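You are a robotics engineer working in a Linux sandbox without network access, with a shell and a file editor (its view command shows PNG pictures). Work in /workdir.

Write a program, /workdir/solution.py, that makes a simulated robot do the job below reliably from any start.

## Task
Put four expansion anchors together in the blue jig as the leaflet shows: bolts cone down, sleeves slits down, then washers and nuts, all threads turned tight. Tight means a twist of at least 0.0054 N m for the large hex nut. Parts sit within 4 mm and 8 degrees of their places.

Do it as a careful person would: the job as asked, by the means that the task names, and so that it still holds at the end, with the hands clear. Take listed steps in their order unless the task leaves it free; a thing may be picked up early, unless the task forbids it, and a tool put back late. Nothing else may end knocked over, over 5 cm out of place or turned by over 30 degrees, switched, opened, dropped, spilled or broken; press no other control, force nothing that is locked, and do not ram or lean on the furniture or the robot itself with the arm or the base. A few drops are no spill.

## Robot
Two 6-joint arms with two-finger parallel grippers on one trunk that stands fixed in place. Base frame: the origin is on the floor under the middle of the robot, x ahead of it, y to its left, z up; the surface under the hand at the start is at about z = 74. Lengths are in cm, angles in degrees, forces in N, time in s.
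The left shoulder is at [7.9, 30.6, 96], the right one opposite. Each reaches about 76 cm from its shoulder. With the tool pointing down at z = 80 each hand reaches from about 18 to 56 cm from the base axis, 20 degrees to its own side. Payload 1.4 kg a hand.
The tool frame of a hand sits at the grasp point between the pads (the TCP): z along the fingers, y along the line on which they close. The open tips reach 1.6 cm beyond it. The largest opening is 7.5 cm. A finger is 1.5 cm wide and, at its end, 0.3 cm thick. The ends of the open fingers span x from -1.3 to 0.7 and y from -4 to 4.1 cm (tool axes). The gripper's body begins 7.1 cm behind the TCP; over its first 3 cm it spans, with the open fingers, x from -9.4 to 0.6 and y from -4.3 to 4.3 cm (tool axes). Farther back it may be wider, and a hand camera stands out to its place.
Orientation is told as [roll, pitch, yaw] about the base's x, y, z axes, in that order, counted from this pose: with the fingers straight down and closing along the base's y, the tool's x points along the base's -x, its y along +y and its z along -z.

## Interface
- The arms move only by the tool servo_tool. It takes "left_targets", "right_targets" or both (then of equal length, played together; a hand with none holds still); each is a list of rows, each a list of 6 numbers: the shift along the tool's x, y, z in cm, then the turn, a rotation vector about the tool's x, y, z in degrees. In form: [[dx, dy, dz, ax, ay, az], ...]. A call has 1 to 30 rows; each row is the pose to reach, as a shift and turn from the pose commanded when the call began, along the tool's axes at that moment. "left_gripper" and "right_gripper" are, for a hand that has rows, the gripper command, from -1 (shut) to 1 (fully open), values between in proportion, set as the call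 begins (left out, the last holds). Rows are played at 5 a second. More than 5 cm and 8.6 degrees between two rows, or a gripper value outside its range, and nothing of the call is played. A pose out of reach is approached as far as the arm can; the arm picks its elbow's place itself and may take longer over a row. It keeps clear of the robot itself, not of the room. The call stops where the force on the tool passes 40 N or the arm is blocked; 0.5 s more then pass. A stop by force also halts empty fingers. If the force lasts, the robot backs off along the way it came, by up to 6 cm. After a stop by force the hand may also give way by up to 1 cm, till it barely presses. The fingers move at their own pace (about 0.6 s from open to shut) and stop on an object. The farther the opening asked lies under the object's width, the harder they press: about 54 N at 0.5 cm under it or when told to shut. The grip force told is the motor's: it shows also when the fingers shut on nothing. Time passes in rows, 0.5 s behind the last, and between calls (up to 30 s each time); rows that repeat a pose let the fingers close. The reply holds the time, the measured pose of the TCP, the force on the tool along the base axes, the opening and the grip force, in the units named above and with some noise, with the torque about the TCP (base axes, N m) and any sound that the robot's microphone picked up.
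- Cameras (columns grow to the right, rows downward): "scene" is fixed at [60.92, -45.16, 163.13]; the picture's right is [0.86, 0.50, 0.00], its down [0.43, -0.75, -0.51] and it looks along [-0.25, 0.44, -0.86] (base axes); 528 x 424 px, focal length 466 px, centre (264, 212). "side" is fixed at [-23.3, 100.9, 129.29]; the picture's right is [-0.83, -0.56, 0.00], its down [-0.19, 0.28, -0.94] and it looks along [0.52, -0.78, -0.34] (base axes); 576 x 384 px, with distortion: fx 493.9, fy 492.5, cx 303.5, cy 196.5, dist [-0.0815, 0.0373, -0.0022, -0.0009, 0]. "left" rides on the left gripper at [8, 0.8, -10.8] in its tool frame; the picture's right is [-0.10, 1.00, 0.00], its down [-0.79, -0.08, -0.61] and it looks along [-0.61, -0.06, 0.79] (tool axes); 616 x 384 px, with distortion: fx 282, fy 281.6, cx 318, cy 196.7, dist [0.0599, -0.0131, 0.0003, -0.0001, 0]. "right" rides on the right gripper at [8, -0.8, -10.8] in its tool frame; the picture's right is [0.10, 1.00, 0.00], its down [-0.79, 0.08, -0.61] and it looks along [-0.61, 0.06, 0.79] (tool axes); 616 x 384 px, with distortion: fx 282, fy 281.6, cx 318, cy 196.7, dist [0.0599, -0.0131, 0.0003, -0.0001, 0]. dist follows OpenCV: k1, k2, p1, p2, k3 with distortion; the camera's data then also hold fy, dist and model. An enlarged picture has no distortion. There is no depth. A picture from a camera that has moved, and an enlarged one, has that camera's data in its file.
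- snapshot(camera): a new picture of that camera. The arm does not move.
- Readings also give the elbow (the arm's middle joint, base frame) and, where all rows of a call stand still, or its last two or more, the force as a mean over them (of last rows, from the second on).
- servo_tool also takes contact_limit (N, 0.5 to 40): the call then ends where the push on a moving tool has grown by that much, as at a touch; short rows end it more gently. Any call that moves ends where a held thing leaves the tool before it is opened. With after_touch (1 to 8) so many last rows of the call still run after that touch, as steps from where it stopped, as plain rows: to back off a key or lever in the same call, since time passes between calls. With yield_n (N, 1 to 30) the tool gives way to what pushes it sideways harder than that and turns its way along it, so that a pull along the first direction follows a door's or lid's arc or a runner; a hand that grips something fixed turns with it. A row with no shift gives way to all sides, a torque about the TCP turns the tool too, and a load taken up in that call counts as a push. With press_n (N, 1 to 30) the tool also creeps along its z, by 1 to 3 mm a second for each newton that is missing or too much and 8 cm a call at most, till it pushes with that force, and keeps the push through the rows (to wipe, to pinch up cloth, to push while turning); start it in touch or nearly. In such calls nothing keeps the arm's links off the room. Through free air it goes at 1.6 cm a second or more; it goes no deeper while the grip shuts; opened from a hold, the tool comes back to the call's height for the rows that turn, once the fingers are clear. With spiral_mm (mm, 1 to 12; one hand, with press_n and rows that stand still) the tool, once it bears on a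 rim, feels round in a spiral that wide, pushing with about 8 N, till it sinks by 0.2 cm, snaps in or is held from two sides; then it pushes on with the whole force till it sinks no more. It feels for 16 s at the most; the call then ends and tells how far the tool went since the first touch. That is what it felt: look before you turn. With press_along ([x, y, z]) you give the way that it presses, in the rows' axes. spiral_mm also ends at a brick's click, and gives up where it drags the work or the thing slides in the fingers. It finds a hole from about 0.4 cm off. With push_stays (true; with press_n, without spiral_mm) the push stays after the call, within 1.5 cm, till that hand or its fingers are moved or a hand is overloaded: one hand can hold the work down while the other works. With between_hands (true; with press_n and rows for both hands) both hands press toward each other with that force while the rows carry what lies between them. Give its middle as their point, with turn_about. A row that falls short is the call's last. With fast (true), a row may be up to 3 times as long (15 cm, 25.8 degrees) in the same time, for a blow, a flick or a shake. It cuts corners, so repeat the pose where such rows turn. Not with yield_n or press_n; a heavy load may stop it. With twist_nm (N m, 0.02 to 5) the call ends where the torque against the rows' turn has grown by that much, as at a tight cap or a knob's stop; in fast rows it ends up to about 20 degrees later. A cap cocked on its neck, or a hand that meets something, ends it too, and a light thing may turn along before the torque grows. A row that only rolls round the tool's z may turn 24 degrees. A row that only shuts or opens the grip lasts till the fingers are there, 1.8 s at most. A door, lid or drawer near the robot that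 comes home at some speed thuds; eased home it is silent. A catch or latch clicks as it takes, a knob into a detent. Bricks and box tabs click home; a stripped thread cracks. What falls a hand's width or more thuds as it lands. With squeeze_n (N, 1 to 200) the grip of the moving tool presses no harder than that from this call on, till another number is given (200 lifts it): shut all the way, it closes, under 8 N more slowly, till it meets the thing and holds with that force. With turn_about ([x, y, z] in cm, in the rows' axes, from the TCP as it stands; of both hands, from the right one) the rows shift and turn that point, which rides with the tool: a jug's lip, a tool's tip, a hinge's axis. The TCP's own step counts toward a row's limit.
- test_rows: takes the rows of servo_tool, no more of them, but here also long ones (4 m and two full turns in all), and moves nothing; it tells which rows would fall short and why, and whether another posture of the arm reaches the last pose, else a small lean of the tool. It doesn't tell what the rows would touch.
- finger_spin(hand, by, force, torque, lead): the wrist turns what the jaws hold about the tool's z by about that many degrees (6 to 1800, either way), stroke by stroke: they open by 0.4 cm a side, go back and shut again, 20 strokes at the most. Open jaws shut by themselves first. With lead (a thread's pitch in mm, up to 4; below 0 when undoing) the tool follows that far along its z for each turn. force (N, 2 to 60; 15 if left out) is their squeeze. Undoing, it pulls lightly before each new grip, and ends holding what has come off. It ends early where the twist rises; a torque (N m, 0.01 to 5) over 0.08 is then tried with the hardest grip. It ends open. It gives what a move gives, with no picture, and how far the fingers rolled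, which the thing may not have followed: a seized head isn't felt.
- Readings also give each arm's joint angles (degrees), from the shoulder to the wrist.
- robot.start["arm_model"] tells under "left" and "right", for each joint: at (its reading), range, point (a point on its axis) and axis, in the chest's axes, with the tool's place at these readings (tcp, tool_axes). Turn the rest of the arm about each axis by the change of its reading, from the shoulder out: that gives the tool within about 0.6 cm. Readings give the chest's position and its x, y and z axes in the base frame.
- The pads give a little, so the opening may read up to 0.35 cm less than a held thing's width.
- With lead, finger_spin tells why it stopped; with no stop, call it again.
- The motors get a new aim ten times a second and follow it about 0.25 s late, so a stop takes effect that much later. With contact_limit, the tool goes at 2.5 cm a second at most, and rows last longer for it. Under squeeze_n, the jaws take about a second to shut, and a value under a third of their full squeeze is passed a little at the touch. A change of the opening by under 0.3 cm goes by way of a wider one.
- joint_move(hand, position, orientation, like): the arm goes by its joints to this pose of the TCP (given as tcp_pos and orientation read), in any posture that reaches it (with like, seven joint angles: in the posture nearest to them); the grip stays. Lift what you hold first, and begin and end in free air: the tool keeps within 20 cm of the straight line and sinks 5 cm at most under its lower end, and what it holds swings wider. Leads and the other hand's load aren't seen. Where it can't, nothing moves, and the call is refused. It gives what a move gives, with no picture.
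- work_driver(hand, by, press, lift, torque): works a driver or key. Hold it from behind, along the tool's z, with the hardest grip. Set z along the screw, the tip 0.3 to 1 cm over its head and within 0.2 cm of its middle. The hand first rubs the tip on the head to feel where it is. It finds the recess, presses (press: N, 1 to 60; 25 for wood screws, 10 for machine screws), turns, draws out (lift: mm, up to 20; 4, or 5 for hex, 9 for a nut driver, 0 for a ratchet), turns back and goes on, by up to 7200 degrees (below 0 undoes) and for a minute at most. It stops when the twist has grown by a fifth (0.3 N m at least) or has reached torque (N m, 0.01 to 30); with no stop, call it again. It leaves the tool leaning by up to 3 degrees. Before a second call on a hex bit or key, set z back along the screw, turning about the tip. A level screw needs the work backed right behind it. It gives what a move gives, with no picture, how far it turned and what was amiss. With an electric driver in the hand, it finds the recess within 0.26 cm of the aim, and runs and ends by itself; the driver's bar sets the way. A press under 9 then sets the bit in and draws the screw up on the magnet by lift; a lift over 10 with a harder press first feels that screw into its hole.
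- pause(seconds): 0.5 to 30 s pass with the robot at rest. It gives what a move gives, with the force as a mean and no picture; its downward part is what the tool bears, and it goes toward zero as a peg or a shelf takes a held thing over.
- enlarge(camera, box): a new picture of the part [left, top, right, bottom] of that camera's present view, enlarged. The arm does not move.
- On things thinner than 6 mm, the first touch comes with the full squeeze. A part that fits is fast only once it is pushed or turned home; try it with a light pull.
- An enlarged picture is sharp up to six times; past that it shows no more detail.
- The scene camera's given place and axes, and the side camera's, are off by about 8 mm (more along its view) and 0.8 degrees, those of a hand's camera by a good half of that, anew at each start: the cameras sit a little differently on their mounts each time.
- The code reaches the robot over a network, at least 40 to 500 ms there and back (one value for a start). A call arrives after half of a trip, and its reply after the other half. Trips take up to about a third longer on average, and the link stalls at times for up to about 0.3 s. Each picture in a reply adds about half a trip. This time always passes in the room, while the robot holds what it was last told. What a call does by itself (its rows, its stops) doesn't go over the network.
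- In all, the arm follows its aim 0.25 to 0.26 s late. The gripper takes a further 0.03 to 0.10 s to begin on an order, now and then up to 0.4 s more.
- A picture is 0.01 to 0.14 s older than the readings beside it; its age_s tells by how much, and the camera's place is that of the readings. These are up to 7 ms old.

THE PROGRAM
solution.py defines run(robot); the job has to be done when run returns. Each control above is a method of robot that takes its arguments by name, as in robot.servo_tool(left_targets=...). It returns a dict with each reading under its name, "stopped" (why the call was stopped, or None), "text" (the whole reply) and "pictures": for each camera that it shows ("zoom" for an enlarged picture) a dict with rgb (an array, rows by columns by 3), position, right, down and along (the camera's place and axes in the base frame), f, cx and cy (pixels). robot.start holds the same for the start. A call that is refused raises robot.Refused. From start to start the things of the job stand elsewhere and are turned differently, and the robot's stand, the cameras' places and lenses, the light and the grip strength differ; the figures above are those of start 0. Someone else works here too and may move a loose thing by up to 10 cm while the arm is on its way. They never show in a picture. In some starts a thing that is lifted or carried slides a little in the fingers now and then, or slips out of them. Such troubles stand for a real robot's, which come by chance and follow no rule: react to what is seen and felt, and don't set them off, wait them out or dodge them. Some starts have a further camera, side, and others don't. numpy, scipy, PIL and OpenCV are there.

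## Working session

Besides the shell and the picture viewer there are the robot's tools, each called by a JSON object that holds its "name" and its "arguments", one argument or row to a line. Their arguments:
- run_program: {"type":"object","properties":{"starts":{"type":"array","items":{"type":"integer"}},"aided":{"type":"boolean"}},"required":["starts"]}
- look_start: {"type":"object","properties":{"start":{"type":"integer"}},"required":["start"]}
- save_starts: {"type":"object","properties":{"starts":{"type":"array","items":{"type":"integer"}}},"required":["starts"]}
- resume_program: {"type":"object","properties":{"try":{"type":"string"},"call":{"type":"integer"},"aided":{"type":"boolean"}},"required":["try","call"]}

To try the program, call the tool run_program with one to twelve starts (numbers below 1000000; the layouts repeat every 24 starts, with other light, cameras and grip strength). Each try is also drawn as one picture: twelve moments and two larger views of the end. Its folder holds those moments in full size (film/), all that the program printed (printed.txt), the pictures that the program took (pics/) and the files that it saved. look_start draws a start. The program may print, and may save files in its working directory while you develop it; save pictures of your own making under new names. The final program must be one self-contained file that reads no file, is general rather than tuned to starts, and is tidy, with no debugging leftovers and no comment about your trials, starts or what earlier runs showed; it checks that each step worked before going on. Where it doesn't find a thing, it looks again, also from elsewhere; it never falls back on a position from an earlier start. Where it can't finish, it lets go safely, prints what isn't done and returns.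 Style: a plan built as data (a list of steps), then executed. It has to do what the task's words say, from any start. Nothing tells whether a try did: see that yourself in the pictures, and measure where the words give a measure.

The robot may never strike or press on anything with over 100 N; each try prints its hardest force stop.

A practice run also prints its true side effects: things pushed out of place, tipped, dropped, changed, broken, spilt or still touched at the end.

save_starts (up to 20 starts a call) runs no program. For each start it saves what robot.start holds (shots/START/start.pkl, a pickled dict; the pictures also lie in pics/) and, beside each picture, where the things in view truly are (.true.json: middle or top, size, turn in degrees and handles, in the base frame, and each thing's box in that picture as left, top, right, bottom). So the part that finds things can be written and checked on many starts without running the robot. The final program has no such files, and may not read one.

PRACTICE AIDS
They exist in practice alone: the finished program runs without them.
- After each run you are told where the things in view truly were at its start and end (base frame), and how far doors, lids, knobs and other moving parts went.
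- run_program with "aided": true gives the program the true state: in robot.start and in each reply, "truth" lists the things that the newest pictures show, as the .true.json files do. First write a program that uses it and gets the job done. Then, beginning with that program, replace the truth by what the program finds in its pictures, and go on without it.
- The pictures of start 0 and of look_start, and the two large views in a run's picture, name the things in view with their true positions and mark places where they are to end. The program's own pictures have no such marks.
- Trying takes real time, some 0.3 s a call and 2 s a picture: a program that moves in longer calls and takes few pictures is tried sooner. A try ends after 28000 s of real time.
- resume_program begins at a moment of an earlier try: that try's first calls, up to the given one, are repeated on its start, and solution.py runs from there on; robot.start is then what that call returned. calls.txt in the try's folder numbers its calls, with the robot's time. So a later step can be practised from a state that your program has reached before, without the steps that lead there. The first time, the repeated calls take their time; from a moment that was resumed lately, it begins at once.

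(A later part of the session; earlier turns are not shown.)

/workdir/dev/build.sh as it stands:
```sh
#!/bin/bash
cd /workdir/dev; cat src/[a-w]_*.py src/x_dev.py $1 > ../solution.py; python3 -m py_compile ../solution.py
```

```bash
cd /workdir; cat dev/src/b_view.py dev/src/e_find.py; cat dev/lib.py dev/fits.py; nproc; free -g
```

```text
# ------------------------------------------------------------------ pictures

class View:
    """A picture without distortion, the pose of its camera, and a mask of what is hidden."""

    def __init__(self, picture):
        self.rgb = np.asarray(picture["rgb"])
        axes = np.array([picture["right"], picture["down"], picture["along"]], float).T
        self.pose = self.told = frame(Rotation.from_matrix(axes).as_matrix(), picture["position"])
        self.focal = np.array([picture["f"], picture.get("fy", picture["f"])], float)
        self.centre = np.array([picture["cx"], picture["cy"]], float) - 0.5
        self.size = np.array(self.rgb.shape[1::-1])
        self.hidden = np.zeros(self.rgb.shape[:2], np.uint8)
        if np.any(picture.get("dist", 0)):
            K = np.vstack([np.c_[np.diag(self.focal), self.centre], Z])
            source, _ = cv2.initUndistortRectifyMap(K, np.array(picture["dist"], float), None, K,
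                                                    self.size.tolist(), cv2.CV_32FC2)
            self.rgb = cv2.remap(self.rgb, source, None, cv2.INTER_CUBIC, borderMode=cv2.BORDER_REPLICATE)
            self.hidden[((source < 2) | (source > self.size - 3)).any(-1)] = 1
        self.image = cv2.GaussianBlur(self.rgb.astype(np.float32), (0, 0), 0.8)

    @property
    def eye(self):
        return self.pose[:3, 3]

    def project(self, points):
        local = apply(inv(self.pose), points)
        return local[..., :2] / np.maximum(local[..., 2:], 0.5) * self.focal + self.centre

    def ray(self, pixels):
        xy = (np.asarray(pixels, float) - self.centre) / self.focal
        return unit(np.concatenate([xy, np.ones_like(xy[..., :1])], -1)) @ self.pose[:3, :3].T

    def on_level(self, pixels, z):
        ray = self.ray(pixels)
        return self.eye + ray * (z - self.eye[2]) / np.minimum(ray[..., 2:], -1e-3)

    def scale(self, point):
        """Pixels per cm at a point."""
        return self.focal[0] / max(apply(inv(self.pose), point)[2], 1.0)

    def sample(self, pixels, image=None):
        """Interpolated values at a two-dimensional array of pixels."""
        image = self.image if image is None else image
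        return cv2.remap(image, pixels.astype(np.float32), None, cv2.INTER_LINEAR,
                         borderMode=cv2.BORDER_REPLICATE)

    def shows(self, pixels, margin=3):
        inside = ((pixels >= margin) & (pixels < self.size - margin)).all(-1)
        at = np.clip(pixels, 0, self.size - 1).astype(int)
        return inside & (self.hidden[at[..., 1], at[..., 0]] == 0)

    def hide(self, points, margin=0.0):
        """Masks the convex hull of some points, grown by a margin in cm."""
        hull = cv2.convexHull(np.clip(self.project(points), -9000, 9000).astype(np.int32))
        cv2.fillConvexPoly(self.hidden, hull, 1)
        grow = int(2 * margin * min(self.scale(np.mean(points, 0)), self.focal[0] / 5))
        if grow:
            cv2.polylines(self.hidden, [hull], True, 1, grow)

    def without(self, hulls, margin):
        """A copy of the picture with some more things masked."""
        other = copy.copy(self)
        other.hidden = self.hidden.copy()
        for hull in hulls:
            other.hide(hull, margin)
        return other

    def tint(self):
        """For each pixel, how much bluer than red and how green it is, whatever the light."""
        red, green, blue = np.moveaxis(np.log(self.image + 8), -1, 0)
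        return np.dstack([blue - red, green - (red + blue) / 2])

    def blueness(self):
        """A copy of the picture in which only the outlines of blue things show."""
        other = copy.copy(self)
        other.image = np.repeat(np.clip(self.tint()[..., :1], -0.2, 0.55) * 80, 3, -1)
        return other

    def edge_maps(self, blur):
        """How much each pixel looks like an edge, for twelve directions of the edge's normal."""
        image = cv2.GaussianBlur(self.image, (0, 0), 0.5 * blur)
        dx, dy = (cv2.Sobel(image, cv2.CV_32F, *order) * math.sqrt(blur) / 8 for order in ((1, 0), (0, 1)))
        xx, xy, yy = (dx * dx).sum(-1), (dx * dy).sum(-1), (dy * dy).sum(-1)
        maps = []
        for angle in np.arange(12) * np.pi / 12:
            c, s = math.cos(angle), math.sin(angle)
            across = np.maximum(c * c * xx + 2 * c * s * xy + s * s * yy, 0)
            along, across = np.sqrt(np.maximum(xx + yy - across, 0)), np.sqrt(across)
            edge = np.maximum(across - 1.5 * along, 0) / (across + 5)
            edge[self.hidden > 0] = UNSEEN
            edge[[0, -1]] = edge[:, [0, -1]] = UNSEEN
            maps.append(cv2.GaussianBlur(edge, (0, 0), 0.5 * blur))
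        return np.array(maps)


def segment(a, b, count):
    """Points on a straight edge, each with the edge's direction."""
    a, b = np.array(a, float), np.array(b, float)
    share = (np.arange(count)[:, None] + 0.5) / count
    return np.hstack([a + (b - a) * share, np.tile(unit(b - a), (count, 1))])


def ring(radius, z, count, x=0.0):
    angle = np.arange(count) * 2 * np.pi / count
    c, s, o = np.cos(angle), np.sin(angle), np.zeros(count)
    return np.stack([x + radius * c, radius * s, z + o, -s, c, o], 1)


def outline(view, shape, T, everywhere=False):
    """The visible edge points of a shape at pose T: own coordinates, pixels and normals."""
    edges = shape(apply(inv(T), view.eye))
    points = edges[:, :3]
    pixels = view.project(apply(T, points))
    along = view.project(apply(T, points + 0.01 * edges[:, 3:])) - pixels
    normals = unit(along[:, ::-1] * [1, -1] + 1e-9)
    seen = view.shows(pixels) | everywhere
    return points[seen], pixels[seen], normals[seen]


def grid(step, *reaches):
    """Shifts at that spacing along some vectors, either way and as far as each is long."""
    shifts = np.zeros((1, 3))
    for reach in reaches:
        count = round(norm(reach) / step)
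        shifts = (shifts[:, None] + np.linspace(-1, 1, 2 * count + 1)[:, None] * reach).reshape(-1, 3)
    return shifts


def match(view, maps, shape, T, shifts):
    """How well a shape's outline lies on edges, for each shift of it from the pose T."""
    points, _, normals = outline(view, shape, T, everywhere=True)
    bins = np.round(np.arctan2(normals[:, 1], normals[:, 0]) / np.pi * 12).astype(np.int32) % 12
    local = apply(inv(view.pose) @ T, points).astype(np.float32).T
    moves = (shifts @ view.pose[:3, :3]).astype(np.float32).T[:, :, None]
    depth = np.maximum(local[2] + moves[2], 1.0)
    column, row = (np.clip((local[k] + moves[k]) / depth * float(view.focal[k]) + float(view.centre[k] + 0.5),
                           0, view.size[k] - 1).astype(np.int32) for k in (0, 1))
    return maps[bins, row, column].mean(1)


def search(view, shape, poses, step, *reaches):
    """The best match among some poses, each shifted over a grid: its score and pose."""
    maps = view.edge_maps(max(1.0, step * view.scale(poses[0][:3, 3])))
    shifts, best = grid(step, *reaches), (-1.0, None)
    distrust = 0.02 * (shifts ** 2).sum(1) / max(map(norm, reaches)) ** 2
    for T in poses:
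        scores = match(view, maps, shape, T, shifts) - distrust
        if scores.max() > best[0]:
            best = float(scores.max()), shifted(T, shifts[scores.argmax()])
    return best


def nearest_edges(view, pixels, normals, reach):
    """Offset along each normal to the best colour edge, and that edge's strength."""
    steps = np.arange(-reach - 1, reach + 1.01, 0.5)
    colours = view.sample(pixels[:, None] + normals[:, None] * steps[:, None])
    slope = np.linalg.norm(colours[:, 2:] - colours[:, :-2], axis=-1)
    steps = steps[2:-2]
    before, here, after = slope[:, :-2], slope[:, 1:-1], slope[:, 2:]
    peak = (here >= before) & (here >= after)
    best = np.argmax(peak * np.sqrt(here) * (1 - 0.6 * (steps / reach) ** 2), 1)
    row = np.arange(len(pixels))
    a, b, c = before[row, best], here[row, best], after[row, best]
    fine = np.clip(0.5 * (a - c) / np.minimum(a - 2 * b + c, -1e-6), -0.5, 0.5)
    return steps[best] + 0.5 * fine, b * peak[row, best]


class Fit:
    """A shape laid onto the edges in pictures.

    `spread` is the doubt in the guess: three turns, then three shifts, in the shape's own
    axes, or a root of their covariance. `score` is the share of the outline that lies on an
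    edge, `count` the number of outline points in view.
    """

    def __init__(self, views, shape, guess, spread, reaches=(5, 4, 3, 2, 2), start=None):
        views = views if isinstance(views, list) else [views]
        root = np.diag(spread) if np.ndim(spread) == 1 else np.asarray(spread)
        self.pose, self.score, self.count = guess if start is None else start, 0.0, 0
        self.covariance = root @ root.T
        weights = np.linalg.pinv(root) @ unnudge(inv(guess) @ self.pose)
        self.pose = guess @ nudge(root @ weights)
        for reach in reaches:
            rows, misses, strengths = [], [], []
            for view in views:
                points, pixels, normals = outline(view, shape, self.pose)
                if len(points) < 4:
                    continue
                grain = max(1.0, view.scale(apply(self.pose, points.mean(0))) / 35)
                offsets, strength = nearest_edges(view, pixels, normals, reach * grain)
                moved = [view.project(apply(guess @ nudge(root @ (weights + 0.01 * e)), points))
                         for e in np.eye(len(weights))]
                rows.append(np.stack([((m - pixels) * normals).sum(1) for m in moved], 1) / 0.01 / grain)
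                misses.append(offsets / grain)
                strengths.append(strength)
            if not rows:
                return
            J, miss, strength = np.vstack(rows), np.concatenate(misses), np.concatenate(strengths)
            trust = np.clip((strength - 1.5) / 6, 0, 1)
            step = np.zeros(len(weights))
            for width in reach * np.array([1.0, 0.5, 0.3, 0.2, 0.2]):
                w = trust / (1 + ((miss - J @ step) / width) ** 2) ** 2
                normal = J.T @ (J * w[:, None]) + np.eye(len(weights))
                step = np.linalg.solve(normal, J.T @ (w * miss) - weights)
            weights = weights + step
            self.pose = guess @ nudge(root @ weights)
            self.covariance = root @ np.linalg.inv(normal) @ root.T
            self.score = float(np.mean((abs(miss - J @ step) < 0.9) & (strength > 3)))
            self.count = len(miss)

    @property
    def place(self):
        return self.pose[:3, 3]

# ------------------------------------------------------------------- finding

def doubt(T, about, turns, shifts):
    """The doubt in a pose for a Fit, from turns about a point and from shifts, in the room's axes."""
    R, lever = T[:3, :3].T, T[:3, 3] - about
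    return np.array([np.r_[R @ turn, R @ np.cross(np.radians(turn), lever)] for turn in turns]
                    + [np.r_[0, 0, 0, R @ shift] for shift in shifts]).T


def camera_doubt(view, T, turn, shift):
    """The doubt in the camera's pose, as a doubt in the pose T of a thing that it sees."""
    return doubt(T, view.eye, turn * np.eye(3), shift * np.eye(3))


def dark_holes(view):
    """Pixels of dark round spots in the jig's deep blue."""
    red, green, blue = np.moveaxis(view.image, -1, 0)
    body = (blue > 1.35 * red) & (blue > 1.2 * green) & (blue > 25)
    around = cv2.morphologyEx(blue, cv2.MORPH_CLOSE, np.ones((35, 35), np.uint8))
    labels, _ = ndi.label((blue < 0.55 * around) & (view.hidden == 0))
    spots = []
    for index, box in enumerate(ndi.find_objects(labels), 1):
        box = tuple(slice(max(s.start - 7, 0), s.stop + 7) for s in box)
        spot = labels[box] == index
        if not 20 < spot.sum() < 1200:
            continue
        rim = ndi.binary_dilation(spot, iterations=6) & ~ndi.binary_dilation(spot, iterations=2)
        if body[box][rim].mean() > 0.8:
            row, column = ndi.center_of_mass(spot)
            spots.append((column + box[1].start, row + box[0].start))
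    return np.array(spots).reshape(-1, 2)


def spot_jig(view):
    """The empty jig, from a row of four holes anywhere in the picture, or None."""
    pixels = dark_holes(view)
    spots = view.on_level(pixels, JIG_TOP - 0.15)
    best = None
    for i, j in itertools.combinations(range(len(spots)), 2):
        if not 16.5 < norm(spots[j] - spots[i]) < 23.5:
            continue
        thirds = [spots[i] + (spots[j] - spots[i]) * k / 3 for k in (1, 2)]
        inner = [int(np.argmin(np.linalg.norm(spots - p, axis=1))) for p in thirds]
        if max(norm(spots[k] - p) for k, p in zip(inner, thirds)) > 1.0:
            continue
        guess = frame(rot(Z * bearing(spots[j] - spots[i])), (spots[i] + spots[j]) / 2 + 0.15 * Z)
        root = np.hstack([camera_doubt(view, guess, 3.0, 0.6), np.diag([0, 0, 9, 3, 3, 0])[:, 2:5]])
        holes, seen = [(x, 0, -0.15) for x in HOLES], pixels[[i, *inner, j]]
        w = least_squares(lambda w: np.r_[w, 2 * (view.project(apply(guess @ nudge(root @ w), holes))
                                                  - seen).ravel()], np.zeros(9)).x
        fit = Fit(view, jig_shape(), guess @ nudge(root @ w), [3, 2, 2, 0.5, 0.5, 0.5])
        if fit.score > 0.55 and (best is None or fit.score > best.score):
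            best = fit
    return best

def refit(view, shape, T, reach, turn, slack):
    """Finds a level thing again within `reach` cm and `turn` degrees of T.

    `slack` is the doubt in the camera's turn and shift.
    """
    yaws = np.linspace(-turn, turn, 2 * math.ceil(turn / 3) + 1)
    start = search(view, shape, [T @ frame(rot(Z * yaw)) for yaw in yaws], max(0.12, reach / 16),
                   reach * X, reach * Y)[1]
    root = np.hstack([camera_doubt(view, start, *slack), np.diag([0, 0, 2, 0.5, 0.5, 0])[:, 2:5]])
    return Fit(view, shape, start, root, (7, 5, 4, 3, 2, 2) if reach > 2 else (4, 3, 2, 2))


def table_cells(step):
    xs, ys = np.meshgrid(np.arange(8, 84, step), np.arange(-56, 80, step), indexing="ij")
    return np.stack([xs, ys, np.full(xs.shape, TABLE + 0.3)], -1)


def steepness(view, cells):
    """How squarely a picture looks down on each cell; zero where it does not show it."""
    local = apply(inv(view.pose), cells)
    return view.shows(view.project(cells)) * (local[..., 2] > 5) * (view.eye[2] - TABLE) ** 2 / (local ** 2).sum(-1)


def table_tint(views):
    """The tint of the bare table in these pictures."""
    cells = table_cells(1.0)
    tints = np.vstack([view.sample(view.project(cells), view.tint())[steepness(view, cells) > 0.4]
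                       for view in views])
    return np.median(tints[tints[:, 0] < np.percentile(tints[:, 0], 10) + 0.25], 0)


class TableMap:
    """The table from above: for each cell, how surely it is bare, blue or white."""

    STEP = 0.5

    def __init__(self, views):
        self.cells, wood = table_cells(self.STEP), table_tint(views)
        votes, weights = 0, 0
        for view in views:
            pixels, weight = view.project(self.cells), steepness(view, self.cells)
            blue, green = np.moveaxis(view.sample(pixels, view.tint()) - wood, -1, 0)
            bright = view.sample(pixels).min(-1) > 80
            votes = votes + weight * np.array([(abs(blue) < 0.22) & (abs(green) < 0.1), blue > 0.85,
                                               (blue > 0.22) & (blue < 0.8) & bright])
            weights = weights + weight
        self.seen = weights > 0.1
        self.bare, self.blue, self.white = (votes / (weights + 0.01)).astype(np.float32)

    def best(self, patches, allowed, turn):
        """The level pose at which some patches, each (map, x0, x1, y0, y1), cover their maps best."""
        xs, ys = np.meshgrid(*[np.arange(-50, 51) * self.STEP] * 2, indexing="ij")
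        found = []
        for yaw in np.arange(-turn, turn + 0.1, 2.0):
            x, y, _ = np.moveaxis(np.dstack([xs, ys, xs * 0]) @ rot(Z * yaw), -1, 0)
            score = 0
            for values, x0, x1, y0, y1 in patches:
                kernel = ((x > x0) & (x < x1) & (y > y0) & (y < y1)).astype(np.float32)
                score = score + cv2.filter2D(values, -1, kernel / kernel.sum(), borderType=cv2.BORDER_CONSTANT)
            score = score * allowed / len(patches)
            at = np.unravel_index(score.argmax(), score.shape)
            found.append((score[at], *self.cells[at][:2], yaw))
        score, x, y, yaw = max(found)
        return flat(x, y, yaw) if score > 0.55 else None

    def tray(self, name, allowed):
        a, b = TRAY_HALF[name]
        inside = [(self.blue, x, x + a, y, y + b) for x in (-a, 0) for y in (-b, 0)]
        around = [(self.bare, -a - 2, -a, -b, b), (self.bare, a, a + 2, -b, b),
                  (self.bare, -a, a, -b - 2, -b), (self.bare, -a, a, b, b + 2)]
        return self.best(inside + around, allowed, 30)

    def leaflet(self):
        """The middle of the leaflet's front foot."""
        half = LEAFLET_HALF
        patches = [(self.white, 0, 2, -half, 0), (self.white, 0, 2, 0, half), (self.white, 0, 8, -half, half),
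                   (self.bare, -2, 0, -half, half)]
        return self.best(patches, self.cells[..., 0] > 30, 20)

    def front(self):
        """The x of the table's near edge."""
        return self.cells[np.argmax((self.bare > 0.5).sum(1) * self.STEP > 15), 0, 0]


def scan(view, wood, shape, poses, count):
    """Places in a wide picture where a metal part may lie in one of the poses, the likeliest first."""
    blue = view.tint()[..., 0] - wood[0]
    bright = view.image.mean(-1) > 0.6 * cv2.blur(view.image.mean(-1), (31, 31))
    metal = ((blue > 0.2) & (blue < 0.9) & bright & (view.hidden == 0)).astype(np.uint8)
    metal = cv2.GaussianBlur(cv2.morphologyEx(metal, cv2.MORPH_OPEN, np.ones((2, 2))).astype(np.float32), (0, 0), 2.5)
    maps = view.edge_maps(1.3) * np.clip(0.2 + 3 * metal, 0, 1) + 0.15 * metal
    maps[:, view.hidden > 0] = 0.05
    cells = table_cells(0.25)
    usable = (steepness(view, cells) > 0.3) & (view.sample(view.project(cells), cv2.dilate(metal, np.ones((9, 9)))) > 0.1)
    scores, cells = np.zeros((len(poses), *usable.shape)), cells * [1, 1, 0]
    for i, j in itertools.product(*(range(0, size, 32) for size in usable.shape)):
        tile = np.s_[i:i + 32, j:j + 32]
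        places = cells[tile][usable[tile]]
        for score, T in zip(scores, poses if len(places) else []):
            score[tile][usable[tile]] = match(view, maps, shape, shifted(T, places[0]), places - places[0])
    best, found = scores.max(0), []
    while len(found) < count and best.max() > 0.13:
        i, j = np.unravel_index(best.argmax(), best.shape)
        found.append((best[i, j], shifted(poses[scores[:, i, j].argmax()], cells[i, j])))
        best[np.linalg.norm(cells - cells[i, j], axis=-1) < 2.2] = 0
    return found


def slits_at_origin(view, T):
    """Whether a sleeve's slits, which show as thin dark lines, are at the end taken as its origin."""
    eye = apply(inv(T), view.eye)
    around = np.array([level(bearing(eye) + angle) for angle in np.arange(-62, 63, 2)]) * KINDS["sleeve"].radius
    marks = []
    for heights in (np.linspace(0.3, 2.1, 19), np.linspace(4.5, 6.3, 19)):
        strip = view.sample(view.project(apply(T, around + heights[:, None, None] * Z))).mean((0, 2))
        marks.append(np.log(strip + 5))
    lines = [(ndi.grey_closing(a - b, 11) - (a - b)).max() for a, b in (marks, marks[::-1])]
    return lines[0] > lines[1]


def tip_depth(view, nut):
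    """How far the bolt's end lies under the top of the nut, from its rim in the nut's bore."""
    maps, depths = view.edge_maps(1.5), np.arange(-0.3, 0.9, 0.02)
    T = shifted(nut, Z * NUT_HEIGHT)
    scores = match(view, maps, lambda eye: ring(0.45, 0, 40), T, -depths[:, None] * Z)
    return float(depths[scores.argmax()])


import glob as _g
for _f in sorted(_g.glob('/workdir/dev/src/[a-x]_*.py')): exec(compile(open(_f).read(),_f,'exec'))
class FakeRobot:
    def __init__(s,n=0): s.start=pickle.load(open(f'/workdir/shots/{n}/start.pkl','rb'))
def unkeep(d):
    v=View.__new__(View); v.__dict__.update(d['view']); v.image=cv2.GaussianBlur(v.rgb.astype(np.float32),(0,0),.8); h,w=v.rgb.shape[:2]; v.hidden=np.unpackbits(d['hidden'])[:h*w].reshape(h,w).copy(); return v
def draw(v,shape=None,T=None,im=None,col=(255,255,0)):
    im=v.rgb.copy() if im is None else im
    if shape is not None:
        for p in outline(v,shape,T)[1]: cv2.circle(im,tuple(np.round(p).astype(int)),0 if v.focal[0]<400 else 1,col,-1)
    return im
def sheet(ims,cols=3,tags=None,name='/workdir/dev/m.png',maxw=1900):
    h=max(i.shape[0] for i in ims); w=max(i.shape[1] for i in ims); rows=-(-len(ims)//cols); M=np.zeros((rows*h,cols*w,3),np.uint8)
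    for k,i in enumerate(ims):
        i=np.ascontiguousarray(i).copy()
        if tags: cv2.putText(i,str(tags[k]),(3,14),0,.5,(255,255,0),1,cv2.LINE_AA)
        M[k//cols*h:k//cols*h+i.shape[0],k%cols*w:k%cols*w+i.shape[1]]=i
    if M.shape[1]>maxw: M=cv2.resize(M,None,fx=maxw/M.shape[1],fy=maxw/M.shape[1],interpolation=cv2.INTER_AREA)
    cv2.imwrite(name,M[...,::-1])
def unwrap(v,T,z0,z1,w=1.5,s=100,grid=.2):
    e=apply(inv(T),v.eye); t=unit(np.array([-e[1],e[0],0]))
    r,z=np.meshgrid(np.arange(-w*s,w*s+1)/s,np.arange(z1*s,z0*s,-1)/s)
    im=v.sample(v.project(apply(T,r[...,None]*t+z[...,None]*Z)),v.rgb.astype(np.float32)).clip(0,255).astype(np.uint8)
    for zz in np.arange(np.ceil(z0*2)/2,z1,.5):
        y=int(round((z1-zz)*s)); cv2.putText(im,f'{zz:.1f}',(0,y+4),0,.35,(255,255,0))
        for rr in np.arange(-int(w/grid),int(w/grid)+1)*grid: cv2.circle(im,(int(round((rr+w)*s)),y),1 if abs(rr)<.01 else 0,(255,0,0),-1)
    return im
def load(n): return pickle.load(open(_g.glob(f'/workdir/runs/{n:03d}_*/dev.pkl')[0],'rb'))
def over(v,shape,T,half=1.6,size=500):
    pts,P,_=outline(v,shape,T); c=(P.min(0)+P.max(0))/2; h=max(half*v.scale(T[:3,3]),(P.max(0)-P.min(0)).max()*.55); k=size/(2*h)
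    M=np.array([[k,0,size/2-k*c[0]],[0,k,size/2-k*c[1]]]); im=cv2.warpAffine(v.rgb,M,(size,size),flags=cv2.INTER_CUBIC)
    for p in (P-c)*k+size/2: cv2.circle(im,tuple(np.round(p).astype(int)),1,(255,0,0),-1)
    return im
def misfit(v,shape,T):
    pts,P,N=outline(v,shape,T); o,s=nearest_edges(v,P,N,4); return np.mean(np.where(s>2,np.minimum(abs(o),2),2))
def tune(make,p0,items,spread,step=.02):
    p=np.array(p0,float); Ts=[T for v,T in items]
    def cost(p):
        sh=make(*p); fs=[Fit(v,sh,T,spread,(2,2)) for (v,_),T in zip(items,Ts)]
        return np.mean([misfit(v,sh,f.pose) for (v,_),f in zip(items,fs)]),[f.pose for f in fs]
    c,Ts=cost(p)
    for st in(step,step,step/2,step/2,step/4):
        for k in range(len(p)):
            for d in(st,-st):
                while True:
                    q=p.copy(); q[k]+=d; c2,T2=cost(q)
                    if c2<c-1e-3: p,c,Ts=q,c2,T2
                    else: break
    return p,c,Ts
import json
def job_of(run,k):
    return revive(None,run,k)
def view_of(run,call,job,gap,side=None):
    f=pic_of(run,call); d=json.load(open(f)); d['rgb']=cv2.imread(f[:-4]+'png')[...,::-1].copy()
    v=View(d); arm=job.left if (side or f.split('_')[-1][:-5])=='left' else job.right
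    v.joints=arm.solve(v.told@inv(MOUNTS[arm.side])); arm.locate(v)
    for hull in gripper_hulls(gap): v.hide(apply(v.tool,hull),0.06 if 'zoom' in f else 0.15)
    return v

@functools.lru_cache(None)
def _pics(run):
    calls=[int(l.split()[0]) for l in open(f'/workdir/runs/{run}/calls.txt') if 'snapshot' in l or 'enlarge' in l]
    fs=sorted(_g.glob(f'/workdir/runs/{run}/pics/*.json'),key=lambda f:int(f.split('/')[-1].split('_')[0]))
    return dict(zip(calls[::-1],fs[::-1]))
def pic_of(run,call): return _pics(run)[call]
import sys,glob,cv2,numpy as np
d=glob.glob(f'/workdir/runs/{sys.argv[1]}*')[0]; ks=[]
for a in sys.argv[2:]:
    if a[0]=='p': ks+=sorted(glob.glob(f'{d}/pics/{int(a[1:]):03d}_*.png'))
    else: ks+=[f'{d}/fits/{k:04d}.jpg' for k in (range(int(a.split('-')[0]),int(a.split('-')[1])+1) if '-' in a else [int(a)])]
ims=[cv2.resize(cv2.imread(k),(616,384)) for k in ks]; c=min(len(ims),2 if len(ims)==4 else 3 if len(ims)<10 else 4); r=-(-len(ims)//c); M=np.zeros((r*384,c*616,3),np.uint8)
for k,i in enumerate(ims): M[k//c*384:k//c*384+384,k%c*616:k%c*616+616]=i
if M.shape[1]>1600: M=cv2.resize(M,None,fx=1600/M.shape[1],fy=1600/M.shape[1],interpolation=cv2.INTER_AREA)
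cv2.imwrite('/workdir/dev/m.png',M)
2
               total        used        free      shared  buff/cache   available
Mem:               3           0           3           0           0           3
Swap:              0           0           0
```

```bash
cd /workdir; bash dev/build.sh full3.py; tail -3 solution.py
```

```text
def run(robot):
    _run(Logged(robot)); print(f'calls {_D.n} sim {_D.t:.0f} real {time.time()-_D.t0:.0f} cpu {time.process_time():.0f}')
ATTEMPTS=3
```

{"name": "run_program", "arguments": {
  "starts": [27,28]
}}

```text
start 27: the program ran to its end; ended at 1578 s after 668 calls; force stops 0; side effects: none; picture: runs/022_start27/film.png
truly, at the start (base frame, cm): blue anchor jig middle [38.9, 18.4, 75.7], turned -84.0 degrees; large cone bolt middle [44.3, 45.5, 76.0], turned -3.0 degrees; long slit sleeve middle [56.0, -6.5, 77.7], turned -93.0 degrees; large washer middle [50.0, -6.2, 75.4], turned -93.0 degrees; large cone bolt middle [48.9, 45.3, 76.0], turned 178.0 degrees; long slit sleeve middle [55.8, -11.0, 77.7], turned -73.0 degrees; large washer middle [49.8, -10.8, 75.4], turned -93.0 degrees; large cone bolt middle [53.1, 45.1, 76.0], turned -3.0 degrees; long slit sleeve middle [55.6, -15.6, 77.7], turned -53.0 degrees; large washer middle [49.6, -15.4, 75.4], turned -93.0 degrees; large cone bolt middle [57.5, 44.9, 76.0], turned -3.0 degrees; long slit sleeve middle [55.3, -20.2, 77.7], turned -33.0 degrees; large washer middle [49.4, -20.0, 75.4], turned -93.0 degrees; large hex nut middle [55.1, 16.1, 74.5], turned 13.0 degrees; large hex nut middle [63.6, -8.8, 74.5], turned 146.0 degrees; large hex nut middle [53.2, 2.2, 74.5], turned 26.0 degrees
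truly, at the end (base frame, cm): blue anchor jig middle [37.6, 18.0, 75.7], turned -86.0 degrees; large cone bolt middle [36.8, 27.9, 79.3], turned 138.0 degrees; long slit sleeve middle [36.9, 27.9, 79.3], turned -123.0 degrees; large washer middle [36.8, 27.9, 82.7], turned 43.0 degrees; large cone bolt middle [37.3, 21.3, 79.3], turned 157.0 degrees; long slit sleeve middle [37.3, 21.3, 79.3], turned -135.0 degrees; large washer middle [37.3, 21.4, 82.7], turned 27.0 degrees; large cone bolt middle [37.8, 14.6, 79.3], turned 175.0 degrees; long slit sleeve middle [37.8, 14.6, 79.3], turned -86.0 degrees; large washer middle [37.8, 14.6, 82.7], turned 93.0 degrees; large cone bolt middle [38.4, 8.1, 79.3], turned 145.0 degrees; long slit sleeve middle [38.3, 8.0, 79.2], turned -35.0 degrees; large washer middle [37.8, 8.9, 82.8], turned -27.0 degrees; large hex nut middle [36.8, 27.9, 83.4], turned -99.0 degrees; large hex nut middle [37.8, 14.6, 83.4], turned -133.0 degrees; large hex nut middle [37.3, 21.3, 83.4], turned -53.0 degrees
fit sleeve 3: the jig was not seen where it had been
fit nut 1: the fingers shut to 2.00 cm on the nut
All four anchors are together and tight.
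calls 668 sim 1578 real 3613 cpu 153

start 28: the program ran to its end; ended at 1515 s after 727 calls; force stops 0; side effects: none; picture: runs/022_start28/film.png
truly, at the start (base frame, cm): blue anchor jig middle [35.8, 17.9, 75.7], turned -33.0 degrees; large cone bolt middle [34.4, 40.9, 76.0], turned -5.0 degrees; long slit sleeve middle [46.8, -11.1, 77.7], turned -90.0 degrees; large washer middle [40.8, -11.1, 75.4], turned -90.0 degrees; large cone bolt middle [39.0, 40.5, 76.0], turned 176.0 degrees; long slit sleeve middle [46.8, -15.7, 77.7], turned -70.0 degrees; large washer middle [40.8, -15.7, 75.4], turned -90.0 degrees; large cone bolt middle [43.2, 40.2, 76.0], turned -5.0 degrees; long slit sleeve middle [46.8, -20.3, 77.7], turned -50.0 degrees; large washer middle [40.8, -20.3, 75.4], turned -90.0 degrees; large cone bolt middle [47.6, 39.8, 76.0], turned -5.0 degrees; long slit sleeve middle [46.8, -24.9, 77.7], turned -30.0 degrees; large washer middle [40.8, -24.9, 75.4], turned -90.0 degrees; large hex nut middle [52.5, -24.3, 74.5], turned 23.0 degrees; large hex nut middle [25.9, 0.3, 74.5], turned -14.0 degrees; large hex nut middle [46.3, 2.6, 74.5], turned 126.0 degrees
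truly, at the end (base frame, cm): blue anchor jig middle [35.1, 18.0, 75.7], turned -33.0 degrees; large cone bolt middle [26.8, 23.4, 79.3], turned -88.0 degrees; long slit sleeve middle [26.8, 23.4, 79.3], turned 21.0 degrees; large washer middle [26.8, 23.4, 82.7], turned -95.0 degrees; large cone bolt middle [32.4, 19.8, 79.3], turned -78.0 degrees; long slit sleeve middle [32.4, 19.8, 79.2], turned 134.0 degrees; large washer middle [32.4, 19.8, 82.7], turned -61.0 degrees; large cone bolt middle [37.9, 16.2, 79.3], turned -81.0 degrees; long slit sleeve middle [37.9, 16.2, 79.3], turned 131.0 degrees; large washer middle [37.9, 16.2, 82.7], turned -88.0 degrees; large cone bolt middle [43.3, 12.7, 79.3], turned -88.0 degrees; long slit sleeve middle [43.4, 12.7, 79.3], turned 142.0 degrees; large washer middle [43.4, 12.7, 82.7], turned -89.0 degrees; large hex nut middle [43.3, 12.7, 83.4], turned -143.0 degrees; large hex nut middle [37.9, 16.2, 83.4], turned 106.0 degrees; large hex nut middle [26.8, 23.4, 83.4], turned 126.0 degrees
All four anchors are together and tight.
calls 727 sim 1515 real 3063 cpu 183
```

View /workdir/runs/022_start27/film.png

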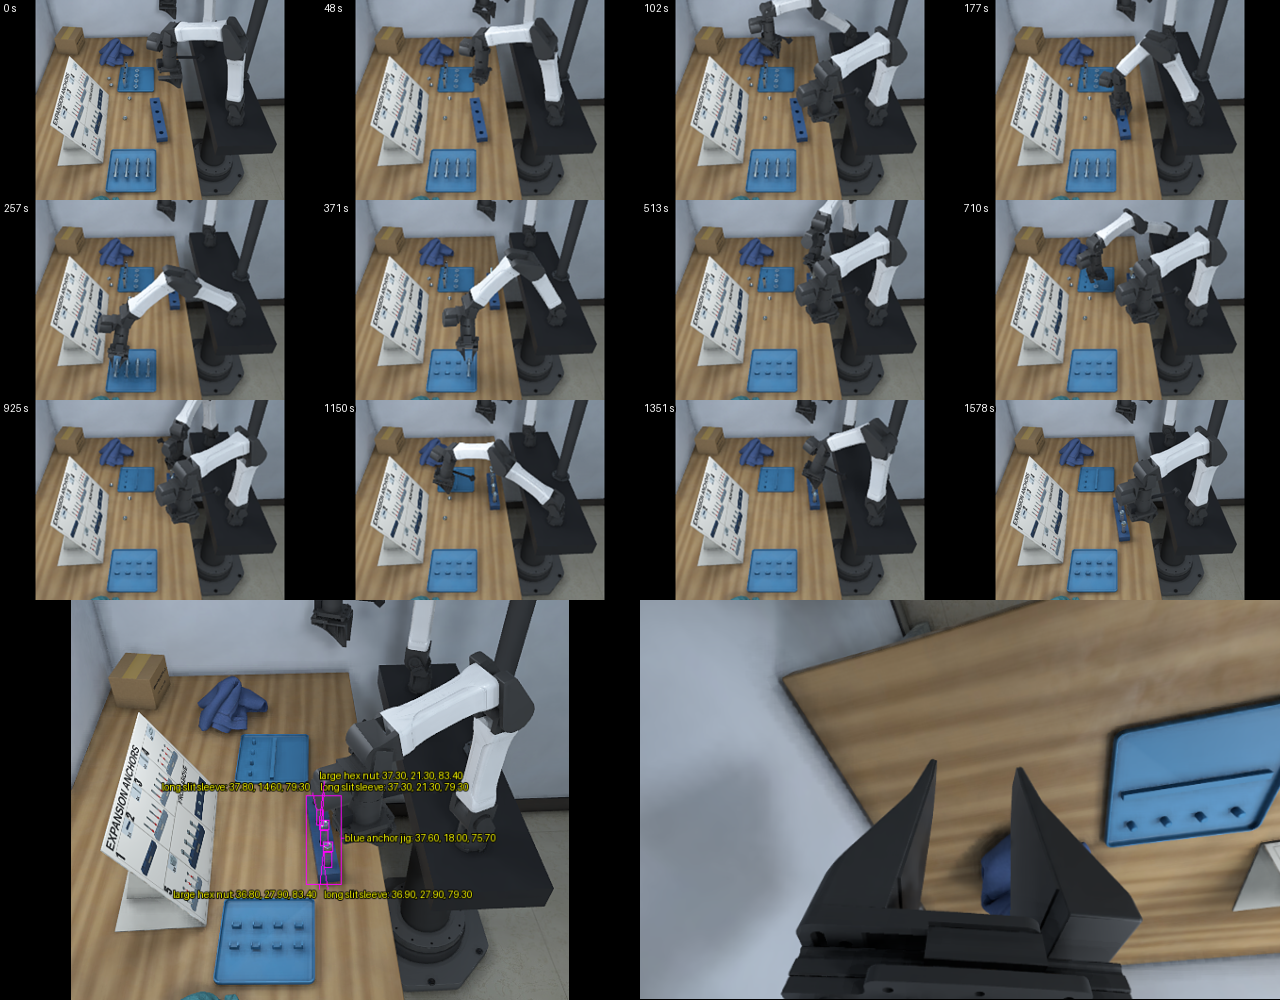

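```bash
cd /workdir; grep ===== runs/022_start27/log.txt; grep ===== runs/022_start28/log.txt; ls runs/022_start27 runs/022_start27/film; du -sh runs; df -h /workdir | tail -1
```

```text
   0     0s ===== step 0 ('survey',) real 0 cpu 1
  60   149s ===== step 1 ('fetch_jig',) real 229 cpu 33
  91   234s ===== step 2 ('fit', 'bolt', 0) real 371 cpu 46
 113   282s ===== step 3 ('fit', 'bolt', 1) real 440 cpu 50
 134   323s ===== step 4 ('fit', 'bolt', 2) real 512 cpu 53
 155   364s ===== step 5 ('fit', 'bolt', 3) real 579 cpu 57
 176   403s ===== step 6 ('fit', 'sleeve', 0) real 654 cpu 61
 200   449s ===== step 7 ('fit', 'sleeve', 1) real 763 cpu 66
 223   489s ===== step 8 ('fit', 'sleeve', 2) real 833 cpu 70
 246   529s ===== step 9 ('fit', 'sleeve', 3) real 902 cpu 74
 275   582s ===== step 10 ('fit', 'washer', 0) real 998 cpu 80
 297   622s ===== step 11 ('fit', 'washer', 1) real 1063 cpu 86
 319   660s ===== step 12 ('fit', 'washer', 2) real 1123 cpu 92
 341   701s ===== step 13 ('fit', 'washer', 3) real 1190 cpu 98
 363   742s ===== step 14 ('fit', 'nut', 0) real 1254 cpu 104
 388   793s ===== step 15 ('tighten', 0) real 1348 cpu 109
 429   932s ===== step 16 ('fit', 'nut', 1) real 1674 cpu 115
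 465  1000s ===== step 17 ('tighten', 1) real 1797 cpu 121
 505  1136s ===== step 18 ('fit', 'nut', 2) real 2225 cpu 126
 532  1191s ===== step 19 ('tighten', 2) real 2394 cpu 131
 572  1327s ===== step 20 ('fit', 'nut', 3) real 2834 cpu 137
 596  1373s ===== step 21 ('tighten', 3) real 2972 cpu 142
 636  1510s ===== step 22 ('return_jig',) real 3407 cpu 147
 655  1556s ===== step 23 ('inspect',) real 3567 cpu 150
 667  1573s ===== step 99 ('withdraw',) real 3609 cpu 153
   0     0s ===== step 0 ('survey',) real 0 cpu 1
  75   150s ===== step 1 ('fetch_jig',) real 250 cpu 36
 123   252s ===== step 2 ('fit', 'bolt', 0) real 420 cpu 54
 146   298s ===== step 3 ('fit', 'bolt', 1) real 494 cpu 58
 167   333s ===== step 4 ('fit', 'bolt', 2) real 555 cpu 61
 188   368s ===== step 5 ('fit', 'bolt', 3) real 616 cpu 65
 209   402s ===== step 6 ('fit', 'sleeve', 0) real 685 cpu 69
 233   442s ===== step 7 ('fit', 'sleeve', 1) real 790 cpu 75
 256   480s ===== step 8 ('fit', 'sleeve', 2) real 855 cpu 80
 279   519s ===== step 9 ('fit', 'sleeve', 3) real 925 cpu 85
 302   556s ===== step 10 ('fit', 'washer', 0) real 990 cpu 90
 324   589s ===== step 11 ('fit', 'washer', 1) real 1051 cpu 96
 346   622s ===== step 12 ('fit', 'washer', 2) real 1107 cpu 102
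 395   686s ===== step 13 ('fit', 'washer', 3) real 1232 cpu 112
 417   720s ===== step 14 ('fit', 'nut', 0) real 1292 cpu 119
 442   768s ===== step 15 ('tighten', 0) real 1393 cpu 127
 482   893s ===== step 16 ('fit', 'nut', 1) real 1707 cpu 133
 526   981s ===== step 17 ('tighten', 1) real 1854 cpu 146
 566  1106s ===== step 18 ('fit', 'nut', 2) real 2166 cpu 152
 590  1151s ===== step 19 ('tighten', 2) real 2264 cpu 160
 630  1277s ===== step 20 ('fit', 'nut', 3) real 2548 cpu 165
 656  1328s ===== step 21 ('tighten', 3) real 2643 cpu 172
 697  1459s ===== step 22 ('return_jig',) real 2942 cpu 178
 714  1498s ===== step 23 ('inspect',) real 3036 cpu 180
 726  1511s ===== step 99 ('withdraw',) real 3060 cpu 182
runs/022_start27:
calls.txt
ck00.pkl
ck01.pkl
ck02.pkl
ck03.pkl
ck04.pkl
ck05.pkl
ck06.pkl
ck07.pkl
ck08.pkl
ck09.pkl
ck10.pkl
ck11.pkl
ck12.pkl
ck13.pkl
ck14.pkl
ck15.pkl
ck16.pkl
ck17.pkl
ck18.pkl
ck19.pkl
ck20.pkl
ck21.pkl
ck22.pkl
ck23.pkl
ck99.pkl
film
film.png
fits
log.txt
pics
printed.txt
solution.py

runs/022_start27/film:
00_0s.png
01_48s.png
02_102s.png
03_177s.png
04_257s.png
05_371s.png
06_513s.png
07_710s.png
08_925s.png
09_1150s.png
10_1351s.png
11_1578s.png
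843M	runs
/dev/vda        252G  2.5G   79G   4% /
```

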